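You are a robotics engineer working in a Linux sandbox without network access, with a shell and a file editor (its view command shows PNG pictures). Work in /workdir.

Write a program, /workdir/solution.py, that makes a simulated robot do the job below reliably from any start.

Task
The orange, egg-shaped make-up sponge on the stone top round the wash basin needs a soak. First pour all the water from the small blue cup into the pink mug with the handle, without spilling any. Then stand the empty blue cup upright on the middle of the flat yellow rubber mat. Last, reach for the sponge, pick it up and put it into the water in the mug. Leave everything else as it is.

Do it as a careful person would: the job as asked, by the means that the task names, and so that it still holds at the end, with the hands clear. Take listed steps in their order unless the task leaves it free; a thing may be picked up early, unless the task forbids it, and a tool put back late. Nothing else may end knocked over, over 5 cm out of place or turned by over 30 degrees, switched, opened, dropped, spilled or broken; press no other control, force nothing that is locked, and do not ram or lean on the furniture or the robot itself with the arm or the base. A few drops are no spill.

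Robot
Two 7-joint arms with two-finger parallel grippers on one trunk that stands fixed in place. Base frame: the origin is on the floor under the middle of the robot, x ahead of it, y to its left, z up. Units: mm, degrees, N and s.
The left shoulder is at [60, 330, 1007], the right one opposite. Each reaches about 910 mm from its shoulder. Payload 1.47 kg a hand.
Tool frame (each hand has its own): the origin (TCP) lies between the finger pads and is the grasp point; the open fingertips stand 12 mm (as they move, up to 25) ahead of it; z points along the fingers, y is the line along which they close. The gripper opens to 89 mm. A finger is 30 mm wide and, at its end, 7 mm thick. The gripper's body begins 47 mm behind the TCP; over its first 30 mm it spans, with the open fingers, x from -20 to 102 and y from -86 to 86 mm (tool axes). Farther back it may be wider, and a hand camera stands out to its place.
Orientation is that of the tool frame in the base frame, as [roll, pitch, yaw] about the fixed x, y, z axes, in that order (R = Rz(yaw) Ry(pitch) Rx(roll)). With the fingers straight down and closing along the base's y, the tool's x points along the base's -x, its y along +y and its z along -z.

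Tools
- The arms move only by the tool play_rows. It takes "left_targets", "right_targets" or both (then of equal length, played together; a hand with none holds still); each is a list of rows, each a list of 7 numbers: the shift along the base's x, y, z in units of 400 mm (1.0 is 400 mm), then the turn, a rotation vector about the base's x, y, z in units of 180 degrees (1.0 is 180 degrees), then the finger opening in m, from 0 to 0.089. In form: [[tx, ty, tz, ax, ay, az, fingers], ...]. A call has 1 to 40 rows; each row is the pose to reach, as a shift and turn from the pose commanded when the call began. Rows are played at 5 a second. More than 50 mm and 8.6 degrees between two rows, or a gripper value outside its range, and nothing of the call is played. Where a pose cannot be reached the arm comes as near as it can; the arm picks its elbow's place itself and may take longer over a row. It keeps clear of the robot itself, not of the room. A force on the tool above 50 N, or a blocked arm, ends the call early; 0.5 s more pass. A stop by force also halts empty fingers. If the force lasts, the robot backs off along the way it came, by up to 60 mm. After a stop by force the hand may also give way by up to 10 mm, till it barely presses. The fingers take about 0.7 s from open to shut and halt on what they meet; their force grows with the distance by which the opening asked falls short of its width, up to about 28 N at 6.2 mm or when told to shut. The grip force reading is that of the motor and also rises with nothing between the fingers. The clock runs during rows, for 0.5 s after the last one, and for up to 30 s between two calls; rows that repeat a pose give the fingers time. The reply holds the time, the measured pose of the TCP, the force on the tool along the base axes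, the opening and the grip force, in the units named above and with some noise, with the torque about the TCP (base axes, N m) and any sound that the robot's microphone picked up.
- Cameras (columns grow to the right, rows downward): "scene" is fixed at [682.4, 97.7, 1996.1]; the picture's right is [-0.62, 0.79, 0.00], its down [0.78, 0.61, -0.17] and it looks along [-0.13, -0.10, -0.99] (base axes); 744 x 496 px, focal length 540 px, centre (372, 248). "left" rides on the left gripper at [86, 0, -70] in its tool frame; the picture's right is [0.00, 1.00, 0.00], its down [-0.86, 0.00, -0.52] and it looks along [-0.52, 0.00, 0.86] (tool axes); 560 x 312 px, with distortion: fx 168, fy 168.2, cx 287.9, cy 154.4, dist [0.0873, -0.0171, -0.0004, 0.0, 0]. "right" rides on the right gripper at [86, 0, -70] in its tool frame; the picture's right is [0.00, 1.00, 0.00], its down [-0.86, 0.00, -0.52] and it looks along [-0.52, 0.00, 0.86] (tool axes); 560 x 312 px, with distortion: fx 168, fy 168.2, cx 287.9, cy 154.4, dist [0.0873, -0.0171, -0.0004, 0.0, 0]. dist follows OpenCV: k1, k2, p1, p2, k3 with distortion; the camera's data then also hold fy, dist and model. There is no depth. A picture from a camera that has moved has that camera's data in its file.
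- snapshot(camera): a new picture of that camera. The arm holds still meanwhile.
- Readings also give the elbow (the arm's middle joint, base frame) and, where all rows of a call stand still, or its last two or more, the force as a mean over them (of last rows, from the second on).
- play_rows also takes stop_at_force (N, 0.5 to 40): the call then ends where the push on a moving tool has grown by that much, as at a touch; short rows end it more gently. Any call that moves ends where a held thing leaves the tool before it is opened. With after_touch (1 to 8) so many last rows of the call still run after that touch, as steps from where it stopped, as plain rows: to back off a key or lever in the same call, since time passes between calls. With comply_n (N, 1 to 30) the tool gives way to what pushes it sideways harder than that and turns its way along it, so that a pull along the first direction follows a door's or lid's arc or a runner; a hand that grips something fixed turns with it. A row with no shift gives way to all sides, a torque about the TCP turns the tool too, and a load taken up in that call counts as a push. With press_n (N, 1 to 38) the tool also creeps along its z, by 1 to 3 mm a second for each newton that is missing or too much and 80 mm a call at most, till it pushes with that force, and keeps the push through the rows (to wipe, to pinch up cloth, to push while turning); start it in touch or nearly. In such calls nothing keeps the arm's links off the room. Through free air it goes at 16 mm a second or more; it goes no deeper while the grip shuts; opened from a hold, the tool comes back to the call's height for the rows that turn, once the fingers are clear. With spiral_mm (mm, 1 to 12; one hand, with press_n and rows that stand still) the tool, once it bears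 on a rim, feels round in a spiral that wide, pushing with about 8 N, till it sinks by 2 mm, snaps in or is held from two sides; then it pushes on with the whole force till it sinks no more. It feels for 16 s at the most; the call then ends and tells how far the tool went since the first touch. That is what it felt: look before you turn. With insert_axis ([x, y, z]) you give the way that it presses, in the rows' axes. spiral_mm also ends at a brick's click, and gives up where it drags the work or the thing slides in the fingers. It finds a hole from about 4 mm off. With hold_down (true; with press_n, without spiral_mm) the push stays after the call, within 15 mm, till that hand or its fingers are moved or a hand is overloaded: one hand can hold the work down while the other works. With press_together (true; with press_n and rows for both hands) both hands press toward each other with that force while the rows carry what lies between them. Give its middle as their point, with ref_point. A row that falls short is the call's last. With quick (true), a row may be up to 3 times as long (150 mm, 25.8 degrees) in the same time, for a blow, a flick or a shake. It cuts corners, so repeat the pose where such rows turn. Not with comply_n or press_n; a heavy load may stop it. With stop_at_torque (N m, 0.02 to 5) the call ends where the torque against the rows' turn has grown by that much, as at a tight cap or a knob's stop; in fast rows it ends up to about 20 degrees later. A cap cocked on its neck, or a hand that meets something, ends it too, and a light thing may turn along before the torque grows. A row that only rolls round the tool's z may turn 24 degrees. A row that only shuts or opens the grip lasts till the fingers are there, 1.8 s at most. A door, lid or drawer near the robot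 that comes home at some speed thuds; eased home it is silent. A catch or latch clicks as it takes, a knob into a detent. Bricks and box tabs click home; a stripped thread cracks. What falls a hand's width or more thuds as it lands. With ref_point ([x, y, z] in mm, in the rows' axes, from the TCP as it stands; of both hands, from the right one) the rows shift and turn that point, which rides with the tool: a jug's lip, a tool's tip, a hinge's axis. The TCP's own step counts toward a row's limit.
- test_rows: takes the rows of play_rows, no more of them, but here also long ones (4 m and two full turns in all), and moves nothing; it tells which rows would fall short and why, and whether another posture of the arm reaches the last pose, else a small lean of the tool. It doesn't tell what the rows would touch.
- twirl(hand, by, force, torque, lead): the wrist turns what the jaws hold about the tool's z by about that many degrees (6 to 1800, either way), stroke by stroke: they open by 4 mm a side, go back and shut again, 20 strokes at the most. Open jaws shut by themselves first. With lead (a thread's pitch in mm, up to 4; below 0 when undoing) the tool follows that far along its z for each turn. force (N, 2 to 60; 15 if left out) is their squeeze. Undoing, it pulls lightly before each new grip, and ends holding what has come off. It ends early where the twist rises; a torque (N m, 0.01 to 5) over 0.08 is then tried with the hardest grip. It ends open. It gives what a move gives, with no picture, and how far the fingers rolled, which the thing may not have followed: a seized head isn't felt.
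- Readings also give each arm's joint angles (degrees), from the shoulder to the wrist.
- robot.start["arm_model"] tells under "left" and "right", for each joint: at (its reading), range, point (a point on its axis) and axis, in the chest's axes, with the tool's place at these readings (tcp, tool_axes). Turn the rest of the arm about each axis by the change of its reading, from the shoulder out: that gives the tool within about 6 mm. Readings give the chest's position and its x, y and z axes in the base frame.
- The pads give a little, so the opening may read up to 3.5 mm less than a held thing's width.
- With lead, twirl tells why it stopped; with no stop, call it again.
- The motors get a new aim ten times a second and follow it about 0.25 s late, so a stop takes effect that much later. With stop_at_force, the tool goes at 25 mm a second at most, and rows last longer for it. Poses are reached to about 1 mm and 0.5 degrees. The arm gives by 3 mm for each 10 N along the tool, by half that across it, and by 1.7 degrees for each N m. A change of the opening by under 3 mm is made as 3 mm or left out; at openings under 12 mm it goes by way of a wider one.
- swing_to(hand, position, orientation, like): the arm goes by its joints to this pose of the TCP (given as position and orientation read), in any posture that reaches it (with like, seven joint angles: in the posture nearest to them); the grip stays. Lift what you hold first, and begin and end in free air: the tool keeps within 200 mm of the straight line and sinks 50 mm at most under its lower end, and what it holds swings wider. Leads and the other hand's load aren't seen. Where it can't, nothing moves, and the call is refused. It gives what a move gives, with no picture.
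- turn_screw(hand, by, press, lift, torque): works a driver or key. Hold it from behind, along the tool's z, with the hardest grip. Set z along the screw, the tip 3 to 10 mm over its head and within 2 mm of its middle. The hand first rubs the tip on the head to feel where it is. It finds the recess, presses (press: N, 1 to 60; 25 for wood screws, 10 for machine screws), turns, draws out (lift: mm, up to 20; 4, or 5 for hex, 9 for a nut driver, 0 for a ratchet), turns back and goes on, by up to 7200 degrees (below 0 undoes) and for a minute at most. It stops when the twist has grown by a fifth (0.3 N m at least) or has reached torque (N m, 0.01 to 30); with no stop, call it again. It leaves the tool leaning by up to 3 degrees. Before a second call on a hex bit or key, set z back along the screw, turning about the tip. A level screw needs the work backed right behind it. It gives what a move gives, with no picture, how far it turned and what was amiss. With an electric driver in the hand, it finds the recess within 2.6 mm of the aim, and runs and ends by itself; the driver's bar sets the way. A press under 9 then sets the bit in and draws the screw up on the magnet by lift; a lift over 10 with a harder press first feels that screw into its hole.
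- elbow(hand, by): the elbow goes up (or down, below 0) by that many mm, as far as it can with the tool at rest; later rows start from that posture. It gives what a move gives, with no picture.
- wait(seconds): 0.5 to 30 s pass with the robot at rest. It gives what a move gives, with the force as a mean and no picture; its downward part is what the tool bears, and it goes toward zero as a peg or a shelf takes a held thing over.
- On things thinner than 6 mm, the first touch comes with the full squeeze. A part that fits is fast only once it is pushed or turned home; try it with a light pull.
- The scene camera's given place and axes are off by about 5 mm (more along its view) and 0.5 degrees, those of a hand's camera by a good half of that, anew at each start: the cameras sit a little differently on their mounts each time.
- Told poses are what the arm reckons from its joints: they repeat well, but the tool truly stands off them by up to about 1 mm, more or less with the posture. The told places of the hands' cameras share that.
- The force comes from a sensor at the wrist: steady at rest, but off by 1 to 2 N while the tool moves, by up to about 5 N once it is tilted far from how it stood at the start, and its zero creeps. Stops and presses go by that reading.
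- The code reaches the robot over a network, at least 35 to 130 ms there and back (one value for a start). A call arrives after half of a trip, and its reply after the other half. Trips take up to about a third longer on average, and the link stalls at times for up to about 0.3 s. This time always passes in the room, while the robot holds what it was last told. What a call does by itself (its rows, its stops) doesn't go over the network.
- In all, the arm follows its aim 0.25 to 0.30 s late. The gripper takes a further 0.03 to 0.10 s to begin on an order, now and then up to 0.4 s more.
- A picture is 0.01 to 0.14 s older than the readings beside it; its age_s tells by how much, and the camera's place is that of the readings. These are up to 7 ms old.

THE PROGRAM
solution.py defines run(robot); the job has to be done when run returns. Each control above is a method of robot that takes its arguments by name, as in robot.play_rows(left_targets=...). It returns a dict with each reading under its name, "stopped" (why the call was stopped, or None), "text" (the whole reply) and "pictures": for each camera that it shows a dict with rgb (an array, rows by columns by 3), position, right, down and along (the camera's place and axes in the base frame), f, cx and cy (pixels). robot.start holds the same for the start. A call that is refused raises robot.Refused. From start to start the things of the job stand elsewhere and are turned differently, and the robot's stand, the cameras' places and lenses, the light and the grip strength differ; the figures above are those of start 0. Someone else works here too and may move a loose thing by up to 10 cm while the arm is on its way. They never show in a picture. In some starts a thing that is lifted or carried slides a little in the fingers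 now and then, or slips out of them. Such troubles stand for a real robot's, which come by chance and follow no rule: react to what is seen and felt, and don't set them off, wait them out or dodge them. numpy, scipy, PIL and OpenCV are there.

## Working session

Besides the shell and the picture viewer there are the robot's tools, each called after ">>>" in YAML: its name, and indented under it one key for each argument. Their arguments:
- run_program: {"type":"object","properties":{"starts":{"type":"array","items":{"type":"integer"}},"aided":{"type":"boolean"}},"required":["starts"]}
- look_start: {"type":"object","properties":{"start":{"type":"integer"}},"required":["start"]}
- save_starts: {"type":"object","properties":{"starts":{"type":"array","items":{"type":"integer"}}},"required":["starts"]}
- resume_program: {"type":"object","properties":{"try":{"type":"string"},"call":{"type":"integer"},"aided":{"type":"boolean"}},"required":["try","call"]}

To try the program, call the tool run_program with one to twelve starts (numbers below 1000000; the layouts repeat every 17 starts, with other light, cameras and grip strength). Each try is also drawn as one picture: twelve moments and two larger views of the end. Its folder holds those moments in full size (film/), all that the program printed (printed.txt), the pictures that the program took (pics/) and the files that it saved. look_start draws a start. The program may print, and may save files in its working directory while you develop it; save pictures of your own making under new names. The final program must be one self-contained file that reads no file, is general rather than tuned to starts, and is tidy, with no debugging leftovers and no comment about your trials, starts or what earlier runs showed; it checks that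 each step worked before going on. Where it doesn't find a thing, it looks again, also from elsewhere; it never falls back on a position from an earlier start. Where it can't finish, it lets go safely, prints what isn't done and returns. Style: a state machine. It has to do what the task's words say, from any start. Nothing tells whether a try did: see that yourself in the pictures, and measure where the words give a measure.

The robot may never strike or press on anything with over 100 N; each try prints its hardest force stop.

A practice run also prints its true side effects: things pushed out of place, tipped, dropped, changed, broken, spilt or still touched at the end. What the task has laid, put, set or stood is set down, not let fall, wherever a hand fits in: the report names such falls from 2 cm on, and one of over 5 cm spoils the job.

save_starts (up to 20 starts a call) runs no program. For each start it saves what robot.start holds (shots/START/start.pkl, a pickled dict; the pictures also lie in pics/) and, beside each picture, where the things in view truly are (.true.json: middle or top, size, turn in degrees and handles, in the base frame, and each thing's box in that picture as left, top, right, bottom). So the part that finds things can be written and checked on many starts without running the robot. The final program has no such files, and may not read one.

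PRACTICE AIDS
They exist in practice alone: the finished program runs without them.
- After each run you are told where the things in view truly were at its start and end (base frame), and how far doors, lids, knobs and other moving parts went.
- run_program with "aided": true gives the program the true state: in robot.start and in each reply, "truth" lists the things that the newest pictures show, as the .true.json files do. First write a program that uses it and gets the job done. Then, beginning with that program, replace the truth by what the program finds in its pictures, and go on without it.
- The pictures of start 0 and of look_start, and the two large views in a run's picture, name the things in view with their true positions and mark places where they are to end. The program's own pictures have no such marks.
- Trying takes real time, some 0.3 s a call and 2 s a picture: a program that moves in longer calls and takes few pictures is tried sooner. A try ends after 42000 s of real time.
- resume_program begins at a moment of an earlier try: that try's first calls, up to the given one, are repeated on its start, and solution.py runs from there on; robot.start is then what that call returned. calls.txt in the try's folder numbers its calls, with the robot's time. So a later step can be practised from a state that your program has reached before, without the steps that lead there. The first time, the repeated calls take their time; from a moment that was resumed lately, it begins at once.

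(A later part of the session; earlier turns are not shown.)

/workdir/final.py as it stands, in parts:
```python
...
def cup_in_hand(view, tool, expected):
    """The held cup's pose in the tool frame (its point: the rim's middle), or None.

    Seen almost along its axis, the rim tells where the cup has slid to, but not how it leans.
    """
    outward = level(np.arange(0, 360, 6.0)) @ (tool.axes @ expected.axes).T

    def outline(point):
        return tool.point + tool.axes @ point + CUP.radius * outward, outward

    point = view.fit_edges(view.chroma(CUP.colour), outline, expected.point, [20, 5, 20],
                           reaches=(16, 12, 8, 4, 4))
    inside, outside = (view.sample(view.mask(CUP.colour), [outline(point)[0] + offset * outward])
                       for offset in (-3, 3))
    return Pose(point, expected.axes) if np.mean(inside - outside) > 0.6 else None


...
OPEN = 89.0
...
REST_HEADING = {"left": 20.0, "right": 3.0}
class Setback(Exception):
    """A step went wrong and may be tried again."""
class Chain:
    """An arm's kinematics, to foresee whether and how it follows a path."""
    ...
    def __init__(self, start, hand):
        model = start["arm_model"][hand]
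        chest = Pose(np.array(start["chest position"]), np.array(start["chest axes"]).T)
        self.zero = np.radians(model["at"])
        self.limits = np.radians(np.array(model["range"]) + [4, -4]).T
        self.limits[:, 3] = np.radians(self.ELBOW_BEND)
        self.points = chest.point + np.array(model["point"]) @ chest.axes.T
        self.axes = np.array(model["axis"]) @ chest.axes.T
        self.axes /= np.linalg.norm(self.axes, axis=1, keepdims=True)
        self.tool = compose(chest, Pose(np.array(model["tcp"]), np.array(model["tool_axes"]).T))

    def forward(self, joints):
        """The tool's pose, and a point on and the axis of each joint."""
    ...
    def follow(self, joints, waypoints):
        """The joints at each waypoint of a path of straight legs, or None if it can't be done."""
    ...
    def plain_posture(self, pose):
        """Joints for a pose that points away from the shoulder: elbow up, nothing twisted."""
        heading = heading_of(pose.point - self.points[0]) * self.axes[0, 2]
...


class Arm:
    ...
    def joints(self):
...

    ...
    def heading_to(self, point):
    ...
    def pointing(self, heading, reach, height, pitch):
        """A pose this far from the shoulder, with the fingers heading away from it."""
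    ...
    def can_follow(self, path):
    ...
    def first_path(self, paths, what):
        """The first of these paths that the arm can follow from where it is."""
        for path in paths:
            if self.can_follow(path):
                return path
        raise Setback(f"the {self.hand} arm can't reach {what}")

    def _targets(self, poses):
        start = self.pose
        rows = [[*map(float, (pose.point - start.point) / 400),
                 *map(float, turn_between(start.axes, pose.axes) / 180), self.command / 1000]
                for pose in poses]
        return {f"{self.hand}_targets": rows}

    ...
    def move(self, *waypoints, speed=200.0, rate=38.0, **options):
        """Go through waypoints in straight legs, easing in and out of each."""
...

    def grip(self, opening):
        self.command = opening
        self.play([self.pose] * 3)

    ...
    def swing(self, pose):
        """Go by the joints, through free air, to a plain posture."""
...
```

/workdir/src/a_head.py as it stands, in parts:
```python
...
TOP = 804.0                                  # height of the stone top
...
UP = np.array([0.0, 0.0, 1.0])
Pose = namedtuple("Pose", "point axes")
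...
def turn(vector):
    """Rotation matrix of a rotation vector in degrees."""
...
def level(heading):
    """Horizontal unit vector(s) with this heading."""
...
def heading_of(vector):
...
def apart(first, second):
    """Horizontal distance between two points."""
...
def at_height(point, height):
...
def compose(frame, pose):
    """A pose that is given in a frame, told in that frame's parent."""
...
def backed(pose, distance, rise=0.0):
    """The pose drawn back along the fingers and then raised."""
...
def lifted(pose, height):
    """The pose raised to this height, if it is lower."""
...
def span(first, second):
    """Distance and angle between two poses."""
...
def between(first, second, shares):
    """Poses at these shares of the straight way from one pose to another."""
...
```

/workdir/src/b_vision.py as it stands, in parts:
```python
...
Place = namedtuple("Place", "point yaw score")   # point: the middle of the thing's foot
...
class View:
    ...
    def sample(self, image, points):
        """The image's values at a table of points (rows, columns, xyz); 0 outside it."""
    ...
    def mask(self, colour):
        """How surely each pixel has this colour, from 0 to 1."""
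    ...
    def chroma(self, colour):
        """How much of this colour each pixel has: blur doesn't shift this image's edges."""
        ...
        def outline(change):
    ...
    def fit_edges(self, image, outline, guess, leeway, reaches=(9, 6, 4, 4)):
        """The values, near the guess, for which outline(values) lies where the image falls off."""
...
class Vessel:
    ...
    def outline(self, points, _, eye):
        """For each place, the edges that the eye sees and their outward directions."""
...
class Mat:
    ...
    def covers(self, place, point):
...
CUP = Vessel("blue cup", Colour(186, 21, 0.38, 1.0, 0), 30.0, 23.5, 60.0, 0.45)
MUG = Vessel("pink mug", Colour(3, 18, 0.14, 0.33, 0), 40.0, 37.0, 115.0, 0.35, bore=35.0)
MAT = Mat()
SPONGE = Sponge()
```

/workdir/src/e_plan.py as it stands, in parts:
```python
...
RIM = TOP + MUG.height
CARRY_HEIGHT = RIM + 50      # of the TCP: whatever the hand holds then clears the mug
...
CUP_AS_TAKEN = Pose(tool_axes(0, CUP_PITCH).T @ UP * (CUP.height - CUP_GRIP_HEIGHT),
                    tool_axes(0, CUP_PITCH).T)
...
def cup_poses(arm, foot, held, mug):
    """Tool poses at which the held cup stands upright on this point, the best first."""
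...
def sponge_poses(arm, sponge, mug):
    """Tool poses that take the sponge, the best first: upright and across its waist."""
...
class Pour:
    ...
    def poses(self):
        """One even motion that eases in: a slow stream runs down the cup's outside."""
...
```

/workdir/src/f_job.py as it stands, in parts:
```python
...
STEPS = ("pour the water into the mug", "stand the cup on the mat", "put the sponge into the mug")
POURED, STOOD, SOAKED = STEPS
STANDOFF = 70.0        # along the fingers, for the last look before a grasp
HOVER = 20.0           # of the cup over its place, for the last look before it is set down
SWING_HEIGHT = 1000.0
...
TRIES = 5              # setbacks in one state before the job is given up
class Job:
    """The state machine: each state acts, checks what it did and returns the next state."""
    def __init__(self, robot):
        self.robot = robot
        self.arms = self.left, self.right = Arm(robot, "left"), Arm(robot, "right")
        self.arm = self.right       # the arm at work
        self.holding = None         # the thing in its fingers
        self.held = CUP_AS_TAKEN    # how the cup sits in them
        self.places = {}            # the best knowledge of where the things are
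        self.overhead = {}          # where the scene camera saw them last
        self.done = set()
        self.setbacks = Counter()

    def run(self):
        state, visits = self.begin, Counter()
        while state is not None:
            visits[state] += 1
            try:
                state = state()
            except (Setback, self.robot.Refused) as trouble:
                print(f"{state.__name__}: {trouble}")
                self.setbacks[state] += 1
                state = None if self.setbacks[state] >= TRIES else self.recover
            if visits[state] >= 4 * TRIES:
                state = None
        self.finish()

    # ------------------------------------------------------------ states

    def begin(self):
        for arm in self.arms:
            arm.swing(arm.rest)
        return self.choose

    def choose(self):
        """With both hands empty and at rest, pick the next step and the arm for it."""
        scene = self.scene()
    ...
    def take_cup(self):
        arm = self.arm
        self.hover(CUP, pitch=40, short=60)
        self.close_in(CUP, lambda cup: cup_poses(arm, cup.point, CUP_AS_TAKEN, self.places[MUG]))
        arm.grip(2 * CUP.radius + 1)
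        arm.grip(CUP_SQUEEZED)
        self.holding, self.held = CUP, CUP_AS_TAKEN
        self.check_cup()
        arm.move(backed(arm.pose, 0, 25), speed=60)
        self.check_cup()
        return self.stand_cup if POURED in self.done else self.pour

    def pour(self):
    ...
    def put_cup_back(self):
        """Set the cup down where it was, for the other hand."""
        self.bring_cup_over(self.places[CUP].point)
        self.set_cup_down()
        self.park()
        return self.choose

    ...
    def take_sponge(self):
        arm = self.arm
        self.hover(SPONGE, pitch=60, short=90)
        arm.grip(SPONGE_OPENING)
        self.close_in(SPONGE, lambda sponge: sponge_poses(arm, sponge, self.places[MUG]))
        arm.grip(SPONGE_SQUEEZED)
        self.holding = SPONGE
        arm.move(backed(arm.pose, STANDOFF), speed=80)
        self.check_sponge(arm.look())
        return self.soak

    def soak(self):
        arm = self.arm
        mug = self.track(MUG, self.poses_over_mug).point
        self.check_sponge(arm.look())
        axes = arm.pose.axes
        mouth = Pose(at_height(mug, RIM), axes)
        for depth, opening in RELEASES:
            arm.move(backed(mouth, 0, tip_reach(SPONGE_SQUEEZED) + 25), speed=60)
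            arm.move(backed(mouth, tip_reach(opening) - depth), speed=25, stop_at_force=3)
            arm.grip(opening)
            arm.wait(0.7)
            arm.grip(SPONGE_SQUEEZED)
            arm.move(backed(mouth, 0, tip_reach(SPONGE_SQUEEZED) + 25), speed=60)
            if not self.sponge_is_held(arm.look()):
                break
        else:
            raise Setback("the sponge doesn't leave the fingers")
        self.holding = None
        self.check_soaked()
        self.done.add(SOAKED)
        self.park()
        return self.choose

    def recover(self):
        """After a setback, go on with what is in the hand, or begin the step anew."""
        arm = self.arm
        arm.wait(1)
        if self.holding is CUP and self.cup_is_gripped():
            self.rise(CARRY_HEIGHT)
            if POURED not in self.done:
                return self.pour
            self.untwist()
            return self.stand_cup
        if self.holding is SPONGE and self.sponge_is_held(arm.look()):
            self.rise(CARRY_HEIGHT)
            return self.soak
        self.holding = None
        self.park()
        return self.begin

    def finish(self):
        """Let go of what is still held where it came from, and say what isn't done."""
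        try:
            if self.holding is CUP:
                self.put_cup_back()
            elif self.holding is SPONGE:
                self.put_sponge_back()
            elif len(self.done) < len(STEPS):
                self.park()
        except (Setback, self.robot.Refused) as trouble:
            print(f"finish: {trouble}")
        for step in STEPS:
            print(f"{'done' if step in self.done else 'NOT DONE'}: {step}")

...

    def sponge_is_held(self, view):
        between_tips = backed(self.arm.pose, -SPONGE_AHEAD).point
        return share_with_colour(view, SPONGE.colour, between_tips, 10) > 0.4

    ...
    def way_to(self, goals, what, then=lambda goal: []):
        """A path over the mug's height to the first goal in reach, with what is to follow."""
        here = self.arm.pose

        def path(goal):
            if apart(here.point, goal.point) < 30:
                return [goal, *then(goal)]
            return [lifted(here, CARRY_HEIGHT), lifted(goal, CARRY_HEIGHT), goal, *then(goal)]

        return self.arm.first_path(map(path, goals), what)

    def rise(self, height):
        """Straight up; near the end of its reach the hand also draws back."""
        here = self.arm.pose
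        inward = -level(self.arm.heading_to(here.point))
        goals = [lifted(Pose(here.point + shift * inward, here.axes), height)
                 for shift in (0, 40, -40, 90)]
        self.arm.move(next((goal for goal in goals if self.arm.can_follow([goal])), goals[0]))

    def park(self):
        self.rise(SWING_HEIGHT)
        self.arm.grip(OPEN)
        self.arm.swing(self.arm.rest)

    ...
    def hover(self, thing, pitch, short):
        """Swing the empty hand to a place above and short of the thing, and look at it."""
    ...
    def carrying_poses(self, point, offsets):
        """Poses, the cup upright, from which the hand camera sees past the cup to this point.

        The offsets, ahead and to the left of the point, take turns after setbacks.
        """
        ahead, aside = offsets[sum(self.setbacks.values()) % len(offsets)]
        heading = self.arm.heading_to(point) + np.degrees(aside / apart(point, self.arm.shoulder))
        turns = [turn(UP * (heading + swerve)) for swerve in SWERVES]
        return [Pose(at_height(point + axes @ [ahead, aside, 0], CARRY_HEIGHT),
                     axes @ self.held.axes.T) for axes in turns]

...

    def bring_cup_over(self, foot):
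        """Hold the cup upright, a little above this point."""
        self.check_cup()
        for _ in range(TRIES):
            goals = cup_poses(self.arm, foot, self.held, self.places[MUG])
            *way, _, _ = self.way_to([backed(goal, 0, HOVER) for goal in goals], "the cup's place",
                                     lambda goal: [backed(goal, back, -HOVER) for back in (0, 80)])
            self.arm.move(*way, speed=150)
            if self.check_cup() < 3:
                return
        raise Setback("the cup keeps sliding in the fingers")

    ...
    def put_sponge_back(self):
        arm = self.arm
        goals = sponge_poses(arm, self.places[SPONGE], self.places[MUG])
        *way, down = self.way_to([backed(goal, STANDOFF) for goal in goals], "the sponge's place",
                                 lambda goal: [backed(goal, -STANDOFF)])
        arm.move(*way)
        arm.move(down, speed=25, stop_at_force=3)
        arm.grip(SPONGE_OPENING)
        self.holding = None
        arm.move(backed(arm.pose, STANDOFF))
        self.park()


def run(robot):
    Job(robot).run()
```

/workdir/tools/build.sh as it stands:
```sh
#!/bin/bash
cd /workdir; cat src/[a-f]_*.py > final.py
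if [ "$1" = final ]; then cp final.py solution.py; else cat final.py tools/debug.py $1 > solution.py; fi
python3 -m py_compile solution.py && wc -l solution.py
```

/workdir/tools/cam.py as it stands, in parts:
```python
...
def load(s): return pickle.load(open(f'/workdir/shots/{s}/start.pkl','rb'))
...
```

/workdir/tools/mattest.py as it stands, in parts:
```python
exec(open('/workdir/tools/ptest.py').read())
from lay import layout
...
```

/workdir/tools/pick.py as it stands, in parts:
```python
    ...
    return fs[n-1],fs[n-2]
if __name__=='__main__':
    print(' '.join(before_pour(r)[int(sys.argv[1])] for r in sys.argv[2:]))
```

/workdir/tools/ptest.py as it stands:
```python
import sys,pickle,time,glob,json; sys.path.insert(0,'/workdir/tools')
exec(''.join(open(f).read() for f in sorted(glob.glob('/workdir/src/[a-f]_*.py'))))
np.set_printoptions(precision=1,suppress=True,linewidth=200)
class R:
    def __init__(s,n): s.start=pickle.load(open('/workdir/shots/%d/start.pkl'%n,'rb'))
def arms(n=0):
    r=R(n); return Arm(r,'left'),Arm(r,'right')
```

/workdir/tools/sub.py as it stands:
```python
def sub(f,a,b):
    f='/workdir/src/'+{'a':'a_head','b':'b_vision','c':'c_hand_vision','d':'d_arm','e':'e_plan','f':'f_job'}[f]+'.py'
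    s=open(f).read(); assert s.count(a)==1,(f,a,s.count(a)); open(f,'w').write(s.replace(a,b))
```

```bash
cd /workdir && nproc && python3 tools/wet4.py runs/020_start200[0-9] runs/020_start2010 runs/023_* && cat > tools/mock.py <<'E'
# kinematics-only rehearsal of the job, with things moved at random
import os; os.environ['OMP_NUM_THREADS']=os.environ['OPENBLAS_NUM_THREADS']='1'
exec(open('/workdir/tools/ptest.py').read())
import copy, io, contextlib
from multiprocessing import Pool
class MockArm(Arm):
    def __init__(s,robot,hand):
        s.hand=hand; s.robot=robot; s.chain=Chain(robot.start,hand); s.shoulder=s.chain.points[0]
        s.real=copy.deepcopy(s.chain); s.real.limits=np.radians(np.array(robot.start['arm_model'][hand]['range'])).T; s.real.ELBOW_LEAST=(-999,-999)
        s.rest=s.pointing(REST_HEADING[hand],330,1120,100); s.q=s.chain.zero; s.command=OPEN
    pose=property(lambda s:s.chain.forward(s.q)[0]); joints=property(lambda s:s.q)
    opening=property(lambda s:max(s.command,56)); squeeze=20
    def can_play(s,poses): return s.real.follow(s.q,poses) is not None
    def play(s,poses,**o):
        if not poses: return False
        if 'stop_at_force' in o: poses=poses[:max(1,int(.62*len(poses)))]
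        p=s.real.follow(s.q,poses)
        if p is None: raise Setback('REAL fell short')
        s.q=p[-1]; return 'stop_at_force' in o
    def grip(s,o): s.command=o
    def wait(s,t): pass
    def look(s): return None
    def _call(s,control,**a):
        s.q=np.radians(a['like'])+s.robot.rng.normal(0,.002,7); return {'stopped':None}
class Rob(R):
    class Refused(Exception): pass
    swing_to=None
water_shows=lambda *a:False
RealArm,Arm=Arm,MockArm
def truth(n):
    t=json.load(open('/workdir/shots/%d/pics/000_scene.true.json'%n))['things']; g=lambda k:[x for x in t if k in x['name']][0]
    P=lambda k:np.array(g(k)['centre'][:2]+[TOP]); c=np.array(g('sponge')['corners']); d=max((c[0]-c[2],c[1]-c[3]),key=np.linalg.norm)
    return {CUP:Place(P('cup'),0,1),MUG:Place(P('mug')-19.5*level(g('mug')['yaw']),g('mug')['yaw'],1),MAT:Place(P('mat'),g('mat')['yaw'],1),SPONGE:Place(P('sponge'),float(heading_of(d)),1)}
def free(T,thing,p):
    r={CUP:32,MUG:45,MAT:85,SPONGE:26}
    if p[0]<495+r[thing] or p[1]>440 or p[1]<-420 or p[0]>900 or (p[1]<-390 and p[0]>660): return False
    if thing is not MAT and np.hypot((p[0]-760)/(160+r[thing]*.8),(p[1]+40)/(205+r[thing]*.8))<1: return False
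    if thing is MAT and p[1]>-280: return False
    return all(apart(p,q.point)>r[thing]+r[o]+(25 if MUG in (o,thing) else 5) for o,q in T.items() if o is not thing)
class MockJob(Job):
    def scene(s): return 'scene'
    def find(s,thing,view,**w):
        if thing is s.move and view is None:
            s.count+=1
            if s.count==s.when:
                for _ in range(200):
                    p=s.T[thing].point+s.robot.rng.uniform(40,100)*level(s.robot.rng.uniform(0,360))
                    if free(s.T,thing,p): s.T[thing]=s.T[thing]._replace(point=p); s.moved=p; break
        t=s.T[thing]; p=t.point+s.robot.rng.normal(0,1,3)*[1,1,0]+(s.bias if view else 0)
        return t._replace(point=p+UP*(4 if thing is CUP and MAT.covers(s.T[MAT],p) else 0))
    def note(s,thing,place,view): s.places[thing]=place; return place
    def check_cup(s,view=None): return 0
    def cup_is_gripped(s): return True
    def sponge_is_held(s,view):
        s.released=s.released or s.arm.pose.point[2]<RIM+55 and s.arm.pose.point[2]>RIM+40 and apart(s.arm.pose.point,s.T[MUG].point)<10
        return not s.released
    def sponge_is_in_mug(s,view): return s.released
    def set_cup_down(s):
        s.T[CUP]=Place(at_height(compose(s.arm.pose,s.held).point,TOP),0,1); Job.set_cup_down(s)
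def one(a):
    n,k=a; r=Rob(n); r.rng=np.random.default_rng([n,k]); j=MockJob(r); j.T=truth(n); j.released=False; j.moved=None
    j.bias=r.rng.normal(0,7,3)*[1,1,0]; j.move=[None,CUP,SPONGE,MUG,MAT][k%5]; j.count=0; j.when=2 if j.move in (CUP,SPONGE) else r.rng.integers(1,3) if j.move is MUG else 1
    o=io.StringIO()
    with contextlib.redirect_stdout(o): j.run()
    L=o.getvalue().splitlines(); bad=Counter(l for l in L if not l.startswith('done'))
    return n,k,j.move and j.move.name,None if j.moved is None else j.moved[:2].astype(int).tolist(),dict(bad)
if __name__=='__main__':
    jobs=[tuple(map(int,a.split(','))) for a in sys.argv[1:]] if ',' in sys.argv[1] else [(n,k) for k in range(int(sys.argv[1]),int(sys.argv[2])) for n in range(17)]
    with Pool(os.cpu_count()) as p: res=p.map(one,jobs,1)
    short=lambda b:'; '.join('%s x%d'%(m.replace("the ","").replace(" arm can't reach"," !"),c) for m,c in b.items())
    for n,k,m,p,b in res:
        if b: print('%d,%d'%(n,k),m,p,short(b))
    print(len(res),'jobs;',sum(bool(r[4]) for r in res),'with setbacks;',sum(any('NOT' in m for m in r[4]) for r in res),'failed')
E
time timeout 560 python3 tools/mock.py 0 5
```

```text
2
7,0 None None take_cup: right ! blue cup x5; NOT DONE: pour water into mug x1; NOT DONE: stand cup on mat x1; NOT DONE: put sponge into mug x1
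10,0 None None soak: left ! pink mug x1
7,1 blue cup [554, -226] take_cup: right ! blue cup x1
2,2 sponge [751, 334] take_sponge: left ! sponge x5; NOT DONE: put sponge into mug x1
5,2 sponge [760, 204] take_sponge: left ! sponge x5; NOT DONE: put sponge into mug x1
7,2 sponge None take_cup: right ! blue cup x5; NOT DONE: pour water into mug x1; NOT DONE: stand cup on mat x1; NOT DONE: put sponge into mug x1
7,3 pink mug None take_cup: right ! blue cup x5; NOT DONE: pour water into mug x1; NOT DONE: stand cup on mat x1; NOT DONE: put sponge into mug x1
8,3 pink mug [634, 186] stand_cup: right ! yellow mat x1
7,4 yellow mat None take_cup: right ! blue cup x5; NOT DONE: pour water into mug x1; NOT DONE: stand cup on mat x1; NOT DONE: put sponge into mug x1
85 jobs; 9 with setbacks; 6 failed
real	4m18.451s
user	8m33.760s
sys	0m0.168s
```

View /workdir/view/a.png

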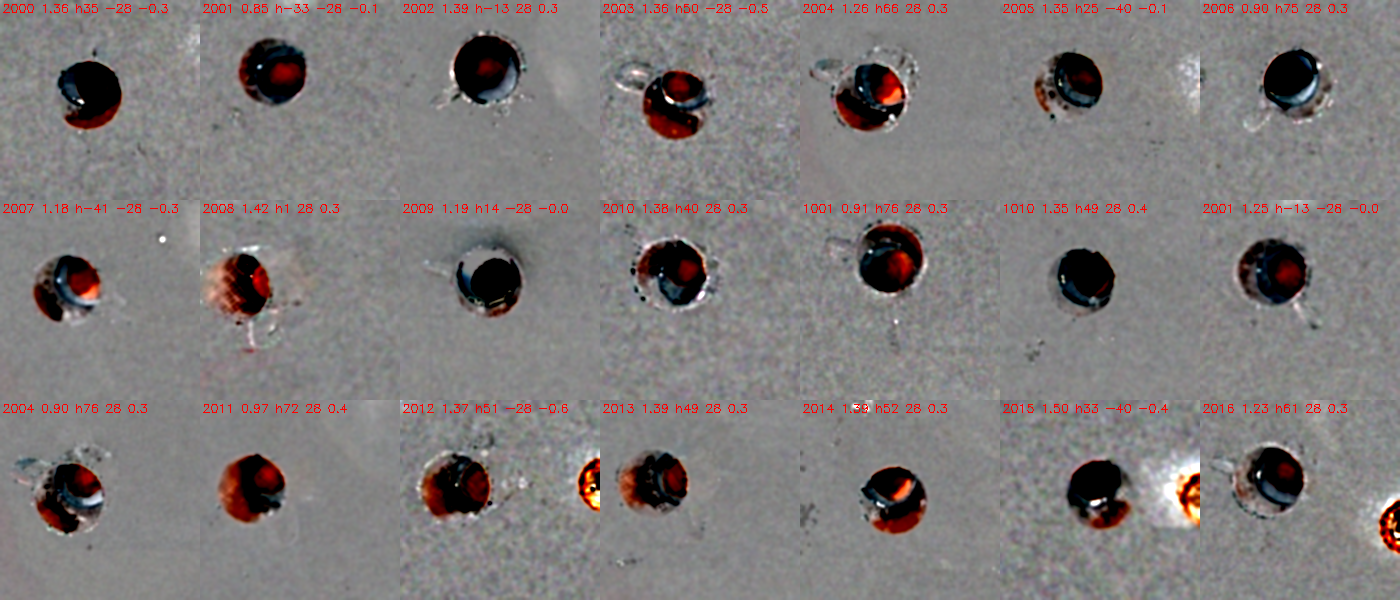

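```bash
cd /workdir && cat > /tmp/t.py <<'E'
import sys; sys.argv=['x']; __name__='m'
exec(open('/workdir/tools/mock.py').read())
r=Rob(7); r.rng=np.random.default_rng(0); j=MockJob(r); T=truth(7); arm=j.right
print(np.array(r.start['arm_model']['right']['range']).tolist())
cup=T[CUP].point
for pitch,reach in ((40,500),(25,550)):
  q=arm.chain.plain_posture(arm.pointing(arm.heading_to(cup),reach,1000,pitch)); print('hover',np.degrees(q).round())
  for g in cup_poses(arm,cup,CUP_AS_TAKEN,T[MUG])[:7:1]:
    s=backed(g,70); path=[lifted(s,CARRY_HEIGHT),s,g]
    p=arm.real.follow(q,path); print(round(float(heading_of(g.axes[:,2]))), [arm.chain.follow(q,path[:i]) is not None for i in (1,2,3)], None if p is None else np.degrees(p).round().astype(int).tolist())
E
python3 /tmp/t.py
```

```text
[[-175.0, 175.0], [-116.0, 118.0], [-175.0, 175.0], [-3.0, 181.0], [-175.0, 175.0], [-95.0, 178.0], [-175.0, 175.0]]
hover [ 18. -15.  -0. 153.  -0.  -8.   0.]
18 [False, False, False] [[18, -13, 0, 175, 0, -46, 0], [18, 25, 0, 169, 0, -78, 0], [18, 34, 0, 155, 0, -74, 0]]
33 [False, False, False] [[64, -27, -69, 171, -32, -36, -13], [121, -38, -127, 168, -24, -59, -36], [135, -48, -130, 156, -16, -59, -41]]
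3 [False, False, False] [[-28, -27, 69, 171, 31, -35, 13], [-85, -38, 126, 169, 24, -59, 36], [-99, -49, 130, 156, 16, -59, 41]]
48 [False, False, False] None
-12 [False, False, False] None
63 [False, False, False] None
-27 [False, False, False] None
hover [ 18.   2.   0. 150.  -0. -36.   0.]
18 [False, False, False] [[18, -13, 0, 175, 0, -46, 0], [18, 25, 0, 169, 0, -78, 0], [18, 34, 0, 155, 0, -74, 0]]
33 [True, True, True] [[4, -6, -16, 166, -53, -51, 16], [6, 25, -12, 164, -37, -75, -2], [10, 35, -7, 152, -29, -73, 0]]
3 [True, True, True] [[31, -6, 16, 166, 53, -51, -16], [29, 25, 12, 164, 37, -75, 2], [26, 35, 7, 152, 29, -73, 0]]
48 [True, True, True] [[-4, 7, -18, 149, -81, -61, 27], [-4, 29, -15, 151, -66, -71, 4], [1, 37, -9, 143, -55, -69, 4]]
-12 [True, True, True] [[39, 7, 18, 149, 81, -61, -27], [39, 29, 15, 151, 66, -71, -4], [35, 37, 9, 143, 55, -69, -4]]
63 [False, False, False] None
-27 [True, True, True] [[43, 19, 17, 130, 97, -71, -34], [45, 36, 14, 132, 88, -72, -14], [40, 41, 9, 129, 79, -68, -13]]
```

```bash
cd /workdir && cat > /tmp/t.py <<'E'
import sys; sys.argv=['x']; __name__='m'
exec(open('/workdir/tools/mock.py').read())
r=Rob(7); r.rng=np.random.default_rng(0); j=MockJob(r); T=truth(7); arm=j.right
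far=Place(np.array([600,600,804.]),0,1)
print('cup: distance from the shoulder 460..760, index of the first pose that works')
for pitch,lo in ((40,500),(30,500),(25,500),(30,530),(20,520)):
  s=''
  for d in range(460,761,20):
    cup=at_height(arm.shoulder+d*level(15.),TOP)
    q=arm.chain.plain_posture(arm.pointing(15.,np.clip(d-60,lo,700),1000,pitch))+r.rng.normal(0,.002,7); k='-'
    for i,g in enumerate(cup_poses(arm,cup,CUP_AS_TAKEN,far)):
        b=backed(g,70)
        if arm.chain.follow(q,[lifted(b,CARRY_HEIGHT),b,g]) is not None: k=str(i); break
    s+=k
  print(pitch,lo,s)
arm=j.left
for n,p in ((2,(751,334)),(5,(760,204))):
    T=truth(n); sp=T[SPONGE]._replace(point=np.array([*p,TOP])); G=sponge_poses(arm,sp,T[MUG]); h=arm.heading_to(sp.point)
    print(n,apart(sp.point,T[MUG].point),T[MUG].yaw,len(G),sorted(set((round(float(np.degrees(np.arccos(-g.axes[2,2])))),round(float(heading_of(g.axes[:,2])-h),-1)) for g in G))[:30])
    for pitch in (60,80,40):
        q=arm.chain.plain_posture(arm.pointing(h,np.clip(apart(sp.point,arm.shoulder)-90,500,700),1000,pitch))
        print(pitch,[sum(arm.chain.follow(q,[lifted(backed(g,70),CARRY_HEIGHT),backed(g,70),g][:k]) is not None for g in G) for k in (1,2,3)],sum(arm.chain.follow(q,[g]) is not None for g in G))
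E
python3 /tmp/t.py
```

```text
cup: distance from the shoulder 460..760, index of the first pose that works
40 500 --00000000000000
30 500 1100000000000000
25 500 1100000000000000
30 530 1100000000000000
20 520 1100000000000000
2 101.67718524821584 -180.0 36 [(0, -0.0), (12, -180.0), (12, -90.0), (12, 90.0), (24, -180.0), (24, 90.0), (36, -180.0), (36, 90.0)]
60 [0, 0, 0] 10
80 [0, 0, 0] 10
40 [0, 0, 0] 7
5 109.59531749851283 -164.0 63 [(0, -120.0), (0, -30.0), (0, -20.0), (0, -0.0), (0, 10.0), (0, 30.0), (0, 40.0), (0, 60.0), (0, 150.0), (12, -90.0), (12, 90.0), (12, 180.0), (24, -90.0), (24, 180.0), (36, -90.0), (36, 180.0)]
60 [0, 0, 0] 9
80 [0, 0, 0] 8
40 [0, 0, 0] 6
```

```bash
cd /workdir && python3 - <<'E'
import sys; sys.path.insert(0,'tools')
from sub import sub
sub('f','self.hover(CUP, pitch=40, short=60)','self.hover(CUP, pitch=self.in_turn(30, 40, 20), short=60)')
sub('f','self.hover(SPONGE, pitch=60, short=90)','self.hover(SPONGE, pitch=self.in_turn(60, 45, 75), short=90)')
sub('f','''        ahead, aside = offsets[sum(self.setbacks.values()) % len(offsets)]
''','''        ahead, aside = self.in_turn(*offsets)
''')
sub('f','''    # ------------------------------------------------------------ states
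''','''    def in_turn(self, *choices):
        """The first choice, and another one after each setback."""
        return choices[sum(self.setbacks.values()) % len(choices)]

    # ------------------------------------------------------------ states
''')
sub('f','''        The offsets, ahead and to the left of the point, take turns after setbacks.
''','''        The offsets tell how far the hand stands ahead and to the left of the point.
''')
sub('f','''        here = self.arm.pose

        def path(goal):
            if apart(here.point, goal.point) < 30:
                return [goal, *then(goal)]
            return [lifted(here, CARRY_HEIGHT), lifted(goal, CARRY_HEIGHT), goal, *then(goal)]
''','''        here, risen = self.arm.pose, self.arm.risen(CARRY_HEIGHT)

        def path(goal):
            if apart(here.point, goal.point) < 30:
                return [goal, *then(goal)]
            return [risen, lifted(goal, CARRY_HEIGHT), goal, *then(goal)]
''')
sub('f','''    def rise(self, height):
        """Straight up; near the end of its reach the hand also draws back."""
        here = self.arm.pose
        inward = -level(self.arm.heading_to(here.point))
        goals = [lifted(Pose(here.point + shift * inward, here.axes), height)
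                 for shift in (0, 40, -40, 90)]
        self.arm.move(next((goal for goal in goals if self.arm.can_follow([goal])), goals[0]))

''','')
s=open('src/f_job.py').read().replace('self.rise(SWING_HEIGHT)','self.arm.rise(SWING_HEIGHT)').replace('self.rise(','arm.rise('); open('src/f_job.py','w').write(s)
sub('d','''    def _targets(self, poses):
''','''    def risen(self, height):
        """The pose straight up from here; near an end of the reach it lies out or in a little."""
        here = self.pose
        inward = -level(self.heading_to(here.point))
        goals = [lifted(Pose(here.point + shift * inward, here.axes), height)
                 for shift in (0, 40, -40, 90)]
        return next((goal for goal in goals if self.can_follow([goal])), goals[0])

    def _targets(self, poses):
''')
sub('d','''    def grip(self, opening):
''','''    def rise(self, height):
        self.move(self.risen(height))

    def grip(self, opening):
''')
# take the cup anew after a long slide
sub('f','''        self.check_cup()
        return self.stand_cup if POURED in self.done else self.pour
''','''        self.check_cup()
        if self.cup_needs_new_grip():
            return self.put_cup_back
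        return self.stand_cup if POURED in self.done else self.pour
''')
sub('f','''        self.check_cup()
        for _, pour in plan_pours''','''        self.check_cup()
        if self.cup_needs_new_grip():
            return self.put_cup_back
        for _, pour in plan_pours''')
sub('f','''    def sponge_is_held(self, view):
''','''    def cup_needs_new_grip(self):
        """Whether the cup has slid near the pads' edges; it is taken anew only so many times."""
        ahead, _, up = CUP_AS_TAKEN.axes.T @ (self.held.point - CUP_AS_TAKEN.point)
        return (abs(ahead) > 9 or not -8 < up < 16) and self.visits[self.take_cup] < TRIES

    def sponge_is_held(self, view):
''')
sub('f','''        self.setbacks = Counter()

    def run(self):
        state, visits = self.begin, Counter()
        while state is not None:
            visits[state] += 1
''','''        self.visits, self.setbacks = Counter(), Counter()   # of each state

    def run(self):
        state = self.begin
        while state is not None:
            self.visits[state] += 1
''')
sub('f','if visits[state] >= 4 * TRIES','if self.visits[state] >= 4 * TRIES')
sub('f','''"""Set the cup down where it was, for the other hand."""''','''"""Set the cup down where it was, for a new grip or for the other hand."""''')
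sub('f','''        """Hold the cup upright, a little above this point."""
        self.check_cup()
        for _ in range(TRIES):
            goals = cup_poses(self.arm, foot, self.held, self.places[MUG])
            *way, _, _ = self.way_to([backed(goal, 0, HOVER) for goal in goals], "the cup's place",
                                     lambda goal: [backed(goal, back, -HOVER) for back in (0, 80)])
            self.arm.move(*way, speed=150)
            if self.check_cup() < 3:
''','''        """Hold the cup upright, a little above this point, making up for its slides."""
        self.check_cup()
        for _ in range(TRIES):
            self.carry_cup_over(foot)
            if self.check_cup() < 3:
''')
sub('f','''    def bring_cup_over(self, foot):
''','''    def carry_cup_over(self, foot):
        goals = cup_poses(self.arm, foot, self.held, self.places[MUG])
        *way, _, _ = self.way_to([backed(goal, 0, HOVER) for goal in goals], "the cup's place",
                                 lambda goal: [backed(goal, back, -HOVER) for back in (0, 80)])
        self.arm.move(*way, speed=150)

    def bring_cup_over(self, foot):
''')
sub('f','''            if self.holding is CUP:
                self.put_cup_back()
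            elif self.holding is SPONGE:
                self.put_sponge_back()
            elif len(self.done) < len(STEPS):
                self.park()
''','''            if self.holding is CUP and self.cup_is_gripped():
                self.carry_cup_over(self.places[CUP].point)
                self.set_cup_down()
            elif self.holding is SPONGE:
                self.put_sponge_back()
            if len(self.done) < len(STEPS):
                self.park()
''')
sub('f','''        arm.move(backed(arm.pose, STANDOFF))
        self.park()


def run''','''        arm.move(backed(arm.pose, STANDOFF))


def run''')
sub('c','''    point = view.fit_edges(view.chroma(CUP.colour), outline, expected.point, [20, 5, 20],
                           reaches=(16, 12, 8, 4, 4))
    inside, outside = (view.sample(view.mask(CUP.colour), [outline(point)[0] + offset * outward])
                       for offset in (-3, 3))
    return Pose(point, expected.axes) if np.mean(inside - outside) > 0.6 else None
''','''    chroma, mask = view.chroma(CUP.colour), view.mask(CUP.colour)
    for slide in ([0, 0, 0], [0, 0, -20], [0, 0, 20], [15, 0, 0]):
        point = view.fit_edges(chroma, outline, expected.point + expected.axes @ slide, [20, 5, 20],
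                               reaches=(16, 12, 8, 4, 4))
        inside, outside = view.sample(mask, outline(point)[0] + [[[-3]], [[3]]] * outward)
        if np.mean(inside - outside) > 0.6:
            return Pose(point, expected.axes)
    return None
''')
E
awk 'length>100{print FILENAME":"FNR": "$0}' src/*.py; tools/build.sh; sed -i 's/bring_cup_over/bring_cup_over/' tools/mock.py; time timeout 560 python3 tools/mock.py 0 10
```

```text
1197 solution.py
2,2 sponge [751, 334] take_sponge: left ! sponge x5; NOT DONE: put sponge into mug x1
5,2 sponge [760, 204] take_sponge: left ! sponge x5; NOT DONE: put sponge into mug x1
8,3 pink mug [634, 186] stand_cup: right ! yellow mat x1
2,7 sponge [783, 351] take_sponge: left ! sponge x2
7,8 pink mug [663, 177] stand_cup: right ! cup's place x1
8,8 pink mug [587, 250] stand_cup: right ! yellow mat x1
170 jobs; 6 with setbacks; 2 failed
real	7m55.531s
user	15m41.829s
sys	0m0.220s
```

```bash
cd /workdir && python3 - <<'E'
import sys; sys.path.insert(0,'tools')
from sub import sub
sub('d','''    def risen(self, height):
        """The pose straight up from here; near an end of the reach it lies out or in a little."""
        here = self.pose
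        inward = -level(self.heading_to(here.point))
        goals = [lifted(Pose(here.point + shift * inward, here.axes), height)
                 for shift in (0, 40, -40, 90)]
        return next((goal for goal in goals if self.can_follow([goal])), goals[0])
''','''    def above(self, pose, height):
        """The pose lifted to this height, then others for where that is out of reach.

        A hand that points down may lean; one that lies flatter, as with the cup, may shift.
        """
        heading, top = self.heading_to(pose.point), lifted(pose, height)
        if pose.axes[2, 2] < -0.7:
            return [Pose(top.point, turn(lean * level(heading - 90)) @ top.axes)
                    for lean in (0, 20, 40, -20)]
        return [Pose(top.point + shift * level(heading), top.axes) for shift in (0, -40, 40, -90)]

    def risen(self, height):
        goals = self.above(self.pose, height)
        return next((goal for goal in goals if self.can_follow([goal])), goals[0])
''')
sub('f','''        here, risen = self.arm.pose, self.arm.risen(CARRY_HEIGHT)

        def path(goal):
            if apart(here.point, goal.point) < 30:
                return [goal, *then(goal)]
            return [risen, lifted(goal, CARRY_HEIGHT), goal, *then(goal)]

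        return self.arm.first_path(map(path, goals), what)
''','''        arm = self.arm
        here, risen = arm.pose, arm.risen(CARRY_HEIGHT)
        for overs in zip(*(arm.above(goal, CARRY_HEIGHT)[:2] for goal in goals)):
            for over, goal in zip(overs, goals):
                detour = [risen, over] if apart(here.point, goal.point) > 30 else []
                if arm.can_follow([*detour, goal, *then(goal)]):
                    return [*detour, goal, *then(goal)]
        raise Setback(f"the {arm.hand} arm can't reach {what}")
''')
sub('d','''    def first_path(self, paths, what):
        """The first of these paths that the arm can follow from where it is."""
        for path in paths:
            if self.can_follow(path):
                return path
        raise Setback(f"the {self.hand} arm can't reach {what}")

''','')
E
tools/build.sh; time python3 tools/mock.py 2,2 5,2 2,7 10,0 7,0 8,3 8,8 7,8 3,0 11,0 9,0 12,2
```

```text
1197 solution.py
5,2 sponge [760, 204] take_sponge: left ! sponge x5; NOT DONE: put sponge into mug x1
2,7 sponge [783, 351] take_sponge: left ! sponge x2
8,3 pink mug [634, 186] stand_cup: right ! yellow mat x1
8,8 pink mug [587, 250] stand_cup: right ! cup's place x1
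7,8 pink mug [663, 177] stand_cup: right ! cup's place x1
12 jobs; 5 with setbacks; 1 failed
real	0m39.363s
user	1m12.407s
sys	0m0.096s
```

```bash
cd /workdir && cat > exp.py <<'E'
def run(robot):
    job = Job(robot); job.begin(); arm = job.left
    arm.chain.limits[:, 3] = np.radians([1, 180.5])
    for pitch, z, reaches in ((90, 960, range(600, 760, 10)), (25, 980, range(520, 330, -10))):
        arm.swing(arm.pointing(-5, reaches[0], 1000, pitch)); out = []
        for r in reaches:
            goal = arm.pointing(-5, r, z, pitch); q = arm.chain.follow(arm.joints, [goal])
            if q is not None and 60 < np.degrees(q[0, 3]) < 168: continue
            ok = arm.can_play(between(arm.pose, goal, np.linspace(0.1, 1, 10)))
            try: arm.move(goal, speed=100)
            except Setback as e: out.append("%d %s short" % (r, ok)); break
            out.append("%d %s %.0f e%.1f" % (r, ok, np.degrees(arm.joints[3]), span(arm.pose, goal)[0]))
        print(out)
        arm.move(arm.pointing(-5, reaches[0], 1000, pitch))
E
tools/build.sh exp.py
```

```text
1211 solution.py
```

>>> run_program:
  starts: [0]

```text
start 0: the program ran to its end; ended at 39 s after 40 calls; force stops 0; side effects: none; picture: runs/024_start0/film.png
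truly, at the start (base frame, mm): dosing cup middle [566.0, -34.0, 834.0], turned -104.0 degrees; pink tooth mug middle [579.0, 220.0, 862.0], turned 135.0 degrees; silicone soap mat middle [637.0, -341.0, 806.0], turned 90.0 degrees; make-up sponge middle [697.0, 348.0, 821.0]
truly, at the end (base frame, mm): dosing cup middle [566.0, -34.0, 834.0], turned -104.0 degrees; pink tooth mug middle [579.0, 220.0, 862.0], turned 135.0 degrees; silicone soap mat middle [637.0, -341.0, 806.0], turned 90.0 degrees; make-up sponge middle [697.0, 348.0, 821.0]; face mask sachet middle [572.0, -528.0, 878.0], turned 180.0 degrees; face mask sachet middle [575.0, -537.0, 879.0], turned 180.0 degrees; serum cap middle [665.0, -510.0, 937.0], turned -65.0 degrees; serum bottle middle [665.0, -510.0, 871.0], turned -65.0 degrees; face towel middle [675.0, -404.0, 1428.0], its own corners [[567.0, -492.0, 1338.0], [788.0, -330.0, 1352.0], [778.0, -326.0, 1303.0], [567.0, -485.0, 1317.0]], 9% lying open; hair oil cap middle [732.0, -523.0, 954.0], turned -80.0 degrees
truly, parts that move: switch box cover turns from 0 (shut) to 120 (open) degrees: -0 at the start, -0 to -0 on the way, -0 at the end; basin tap lever turns from 0 (shut) to 25 (open) degrees: -0 at the start, -0 to -0 on the way, -0 at the end
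['660 True 59 e1.1', '670 True 53 e0.2', '680 True 45 e0.2', '690 True 34 e0.1', '700 False 24 e6.4', '710 False short']
['450 True 169 e0.4', '440 True 171 e0.5', '430 True 173 e0.7', '420 True 175 e0.6', '410 True 177 e0.4', '400 True 179 e0.7', '390 True 181 e0.2', '380 True 176 e0.4', '370 True 175 e0.4', '360 True 176 e0.8', '350 True short']
```

```bash
cd /workdir && python3 - <<'E'
import sys; sys.path.insert(0,'tools')
from sub import sub
sub('d','ELBOW_BEND = (42, 174) ','ELBOW_BEND = (39, 177) ')
E
tools/build.sh; python3 tools/mock.py 2,7 8,3 8,8 7,8 15,0 7,0
```

```text
1197 solution.py
2,7 sponge [783, 351] take_sponge: left ! sponge x2
8,3 pink mug [634, 186] stand_cup: right ! yellow mat x1
6 jobs; 2 with setbacks; 0 failed
```

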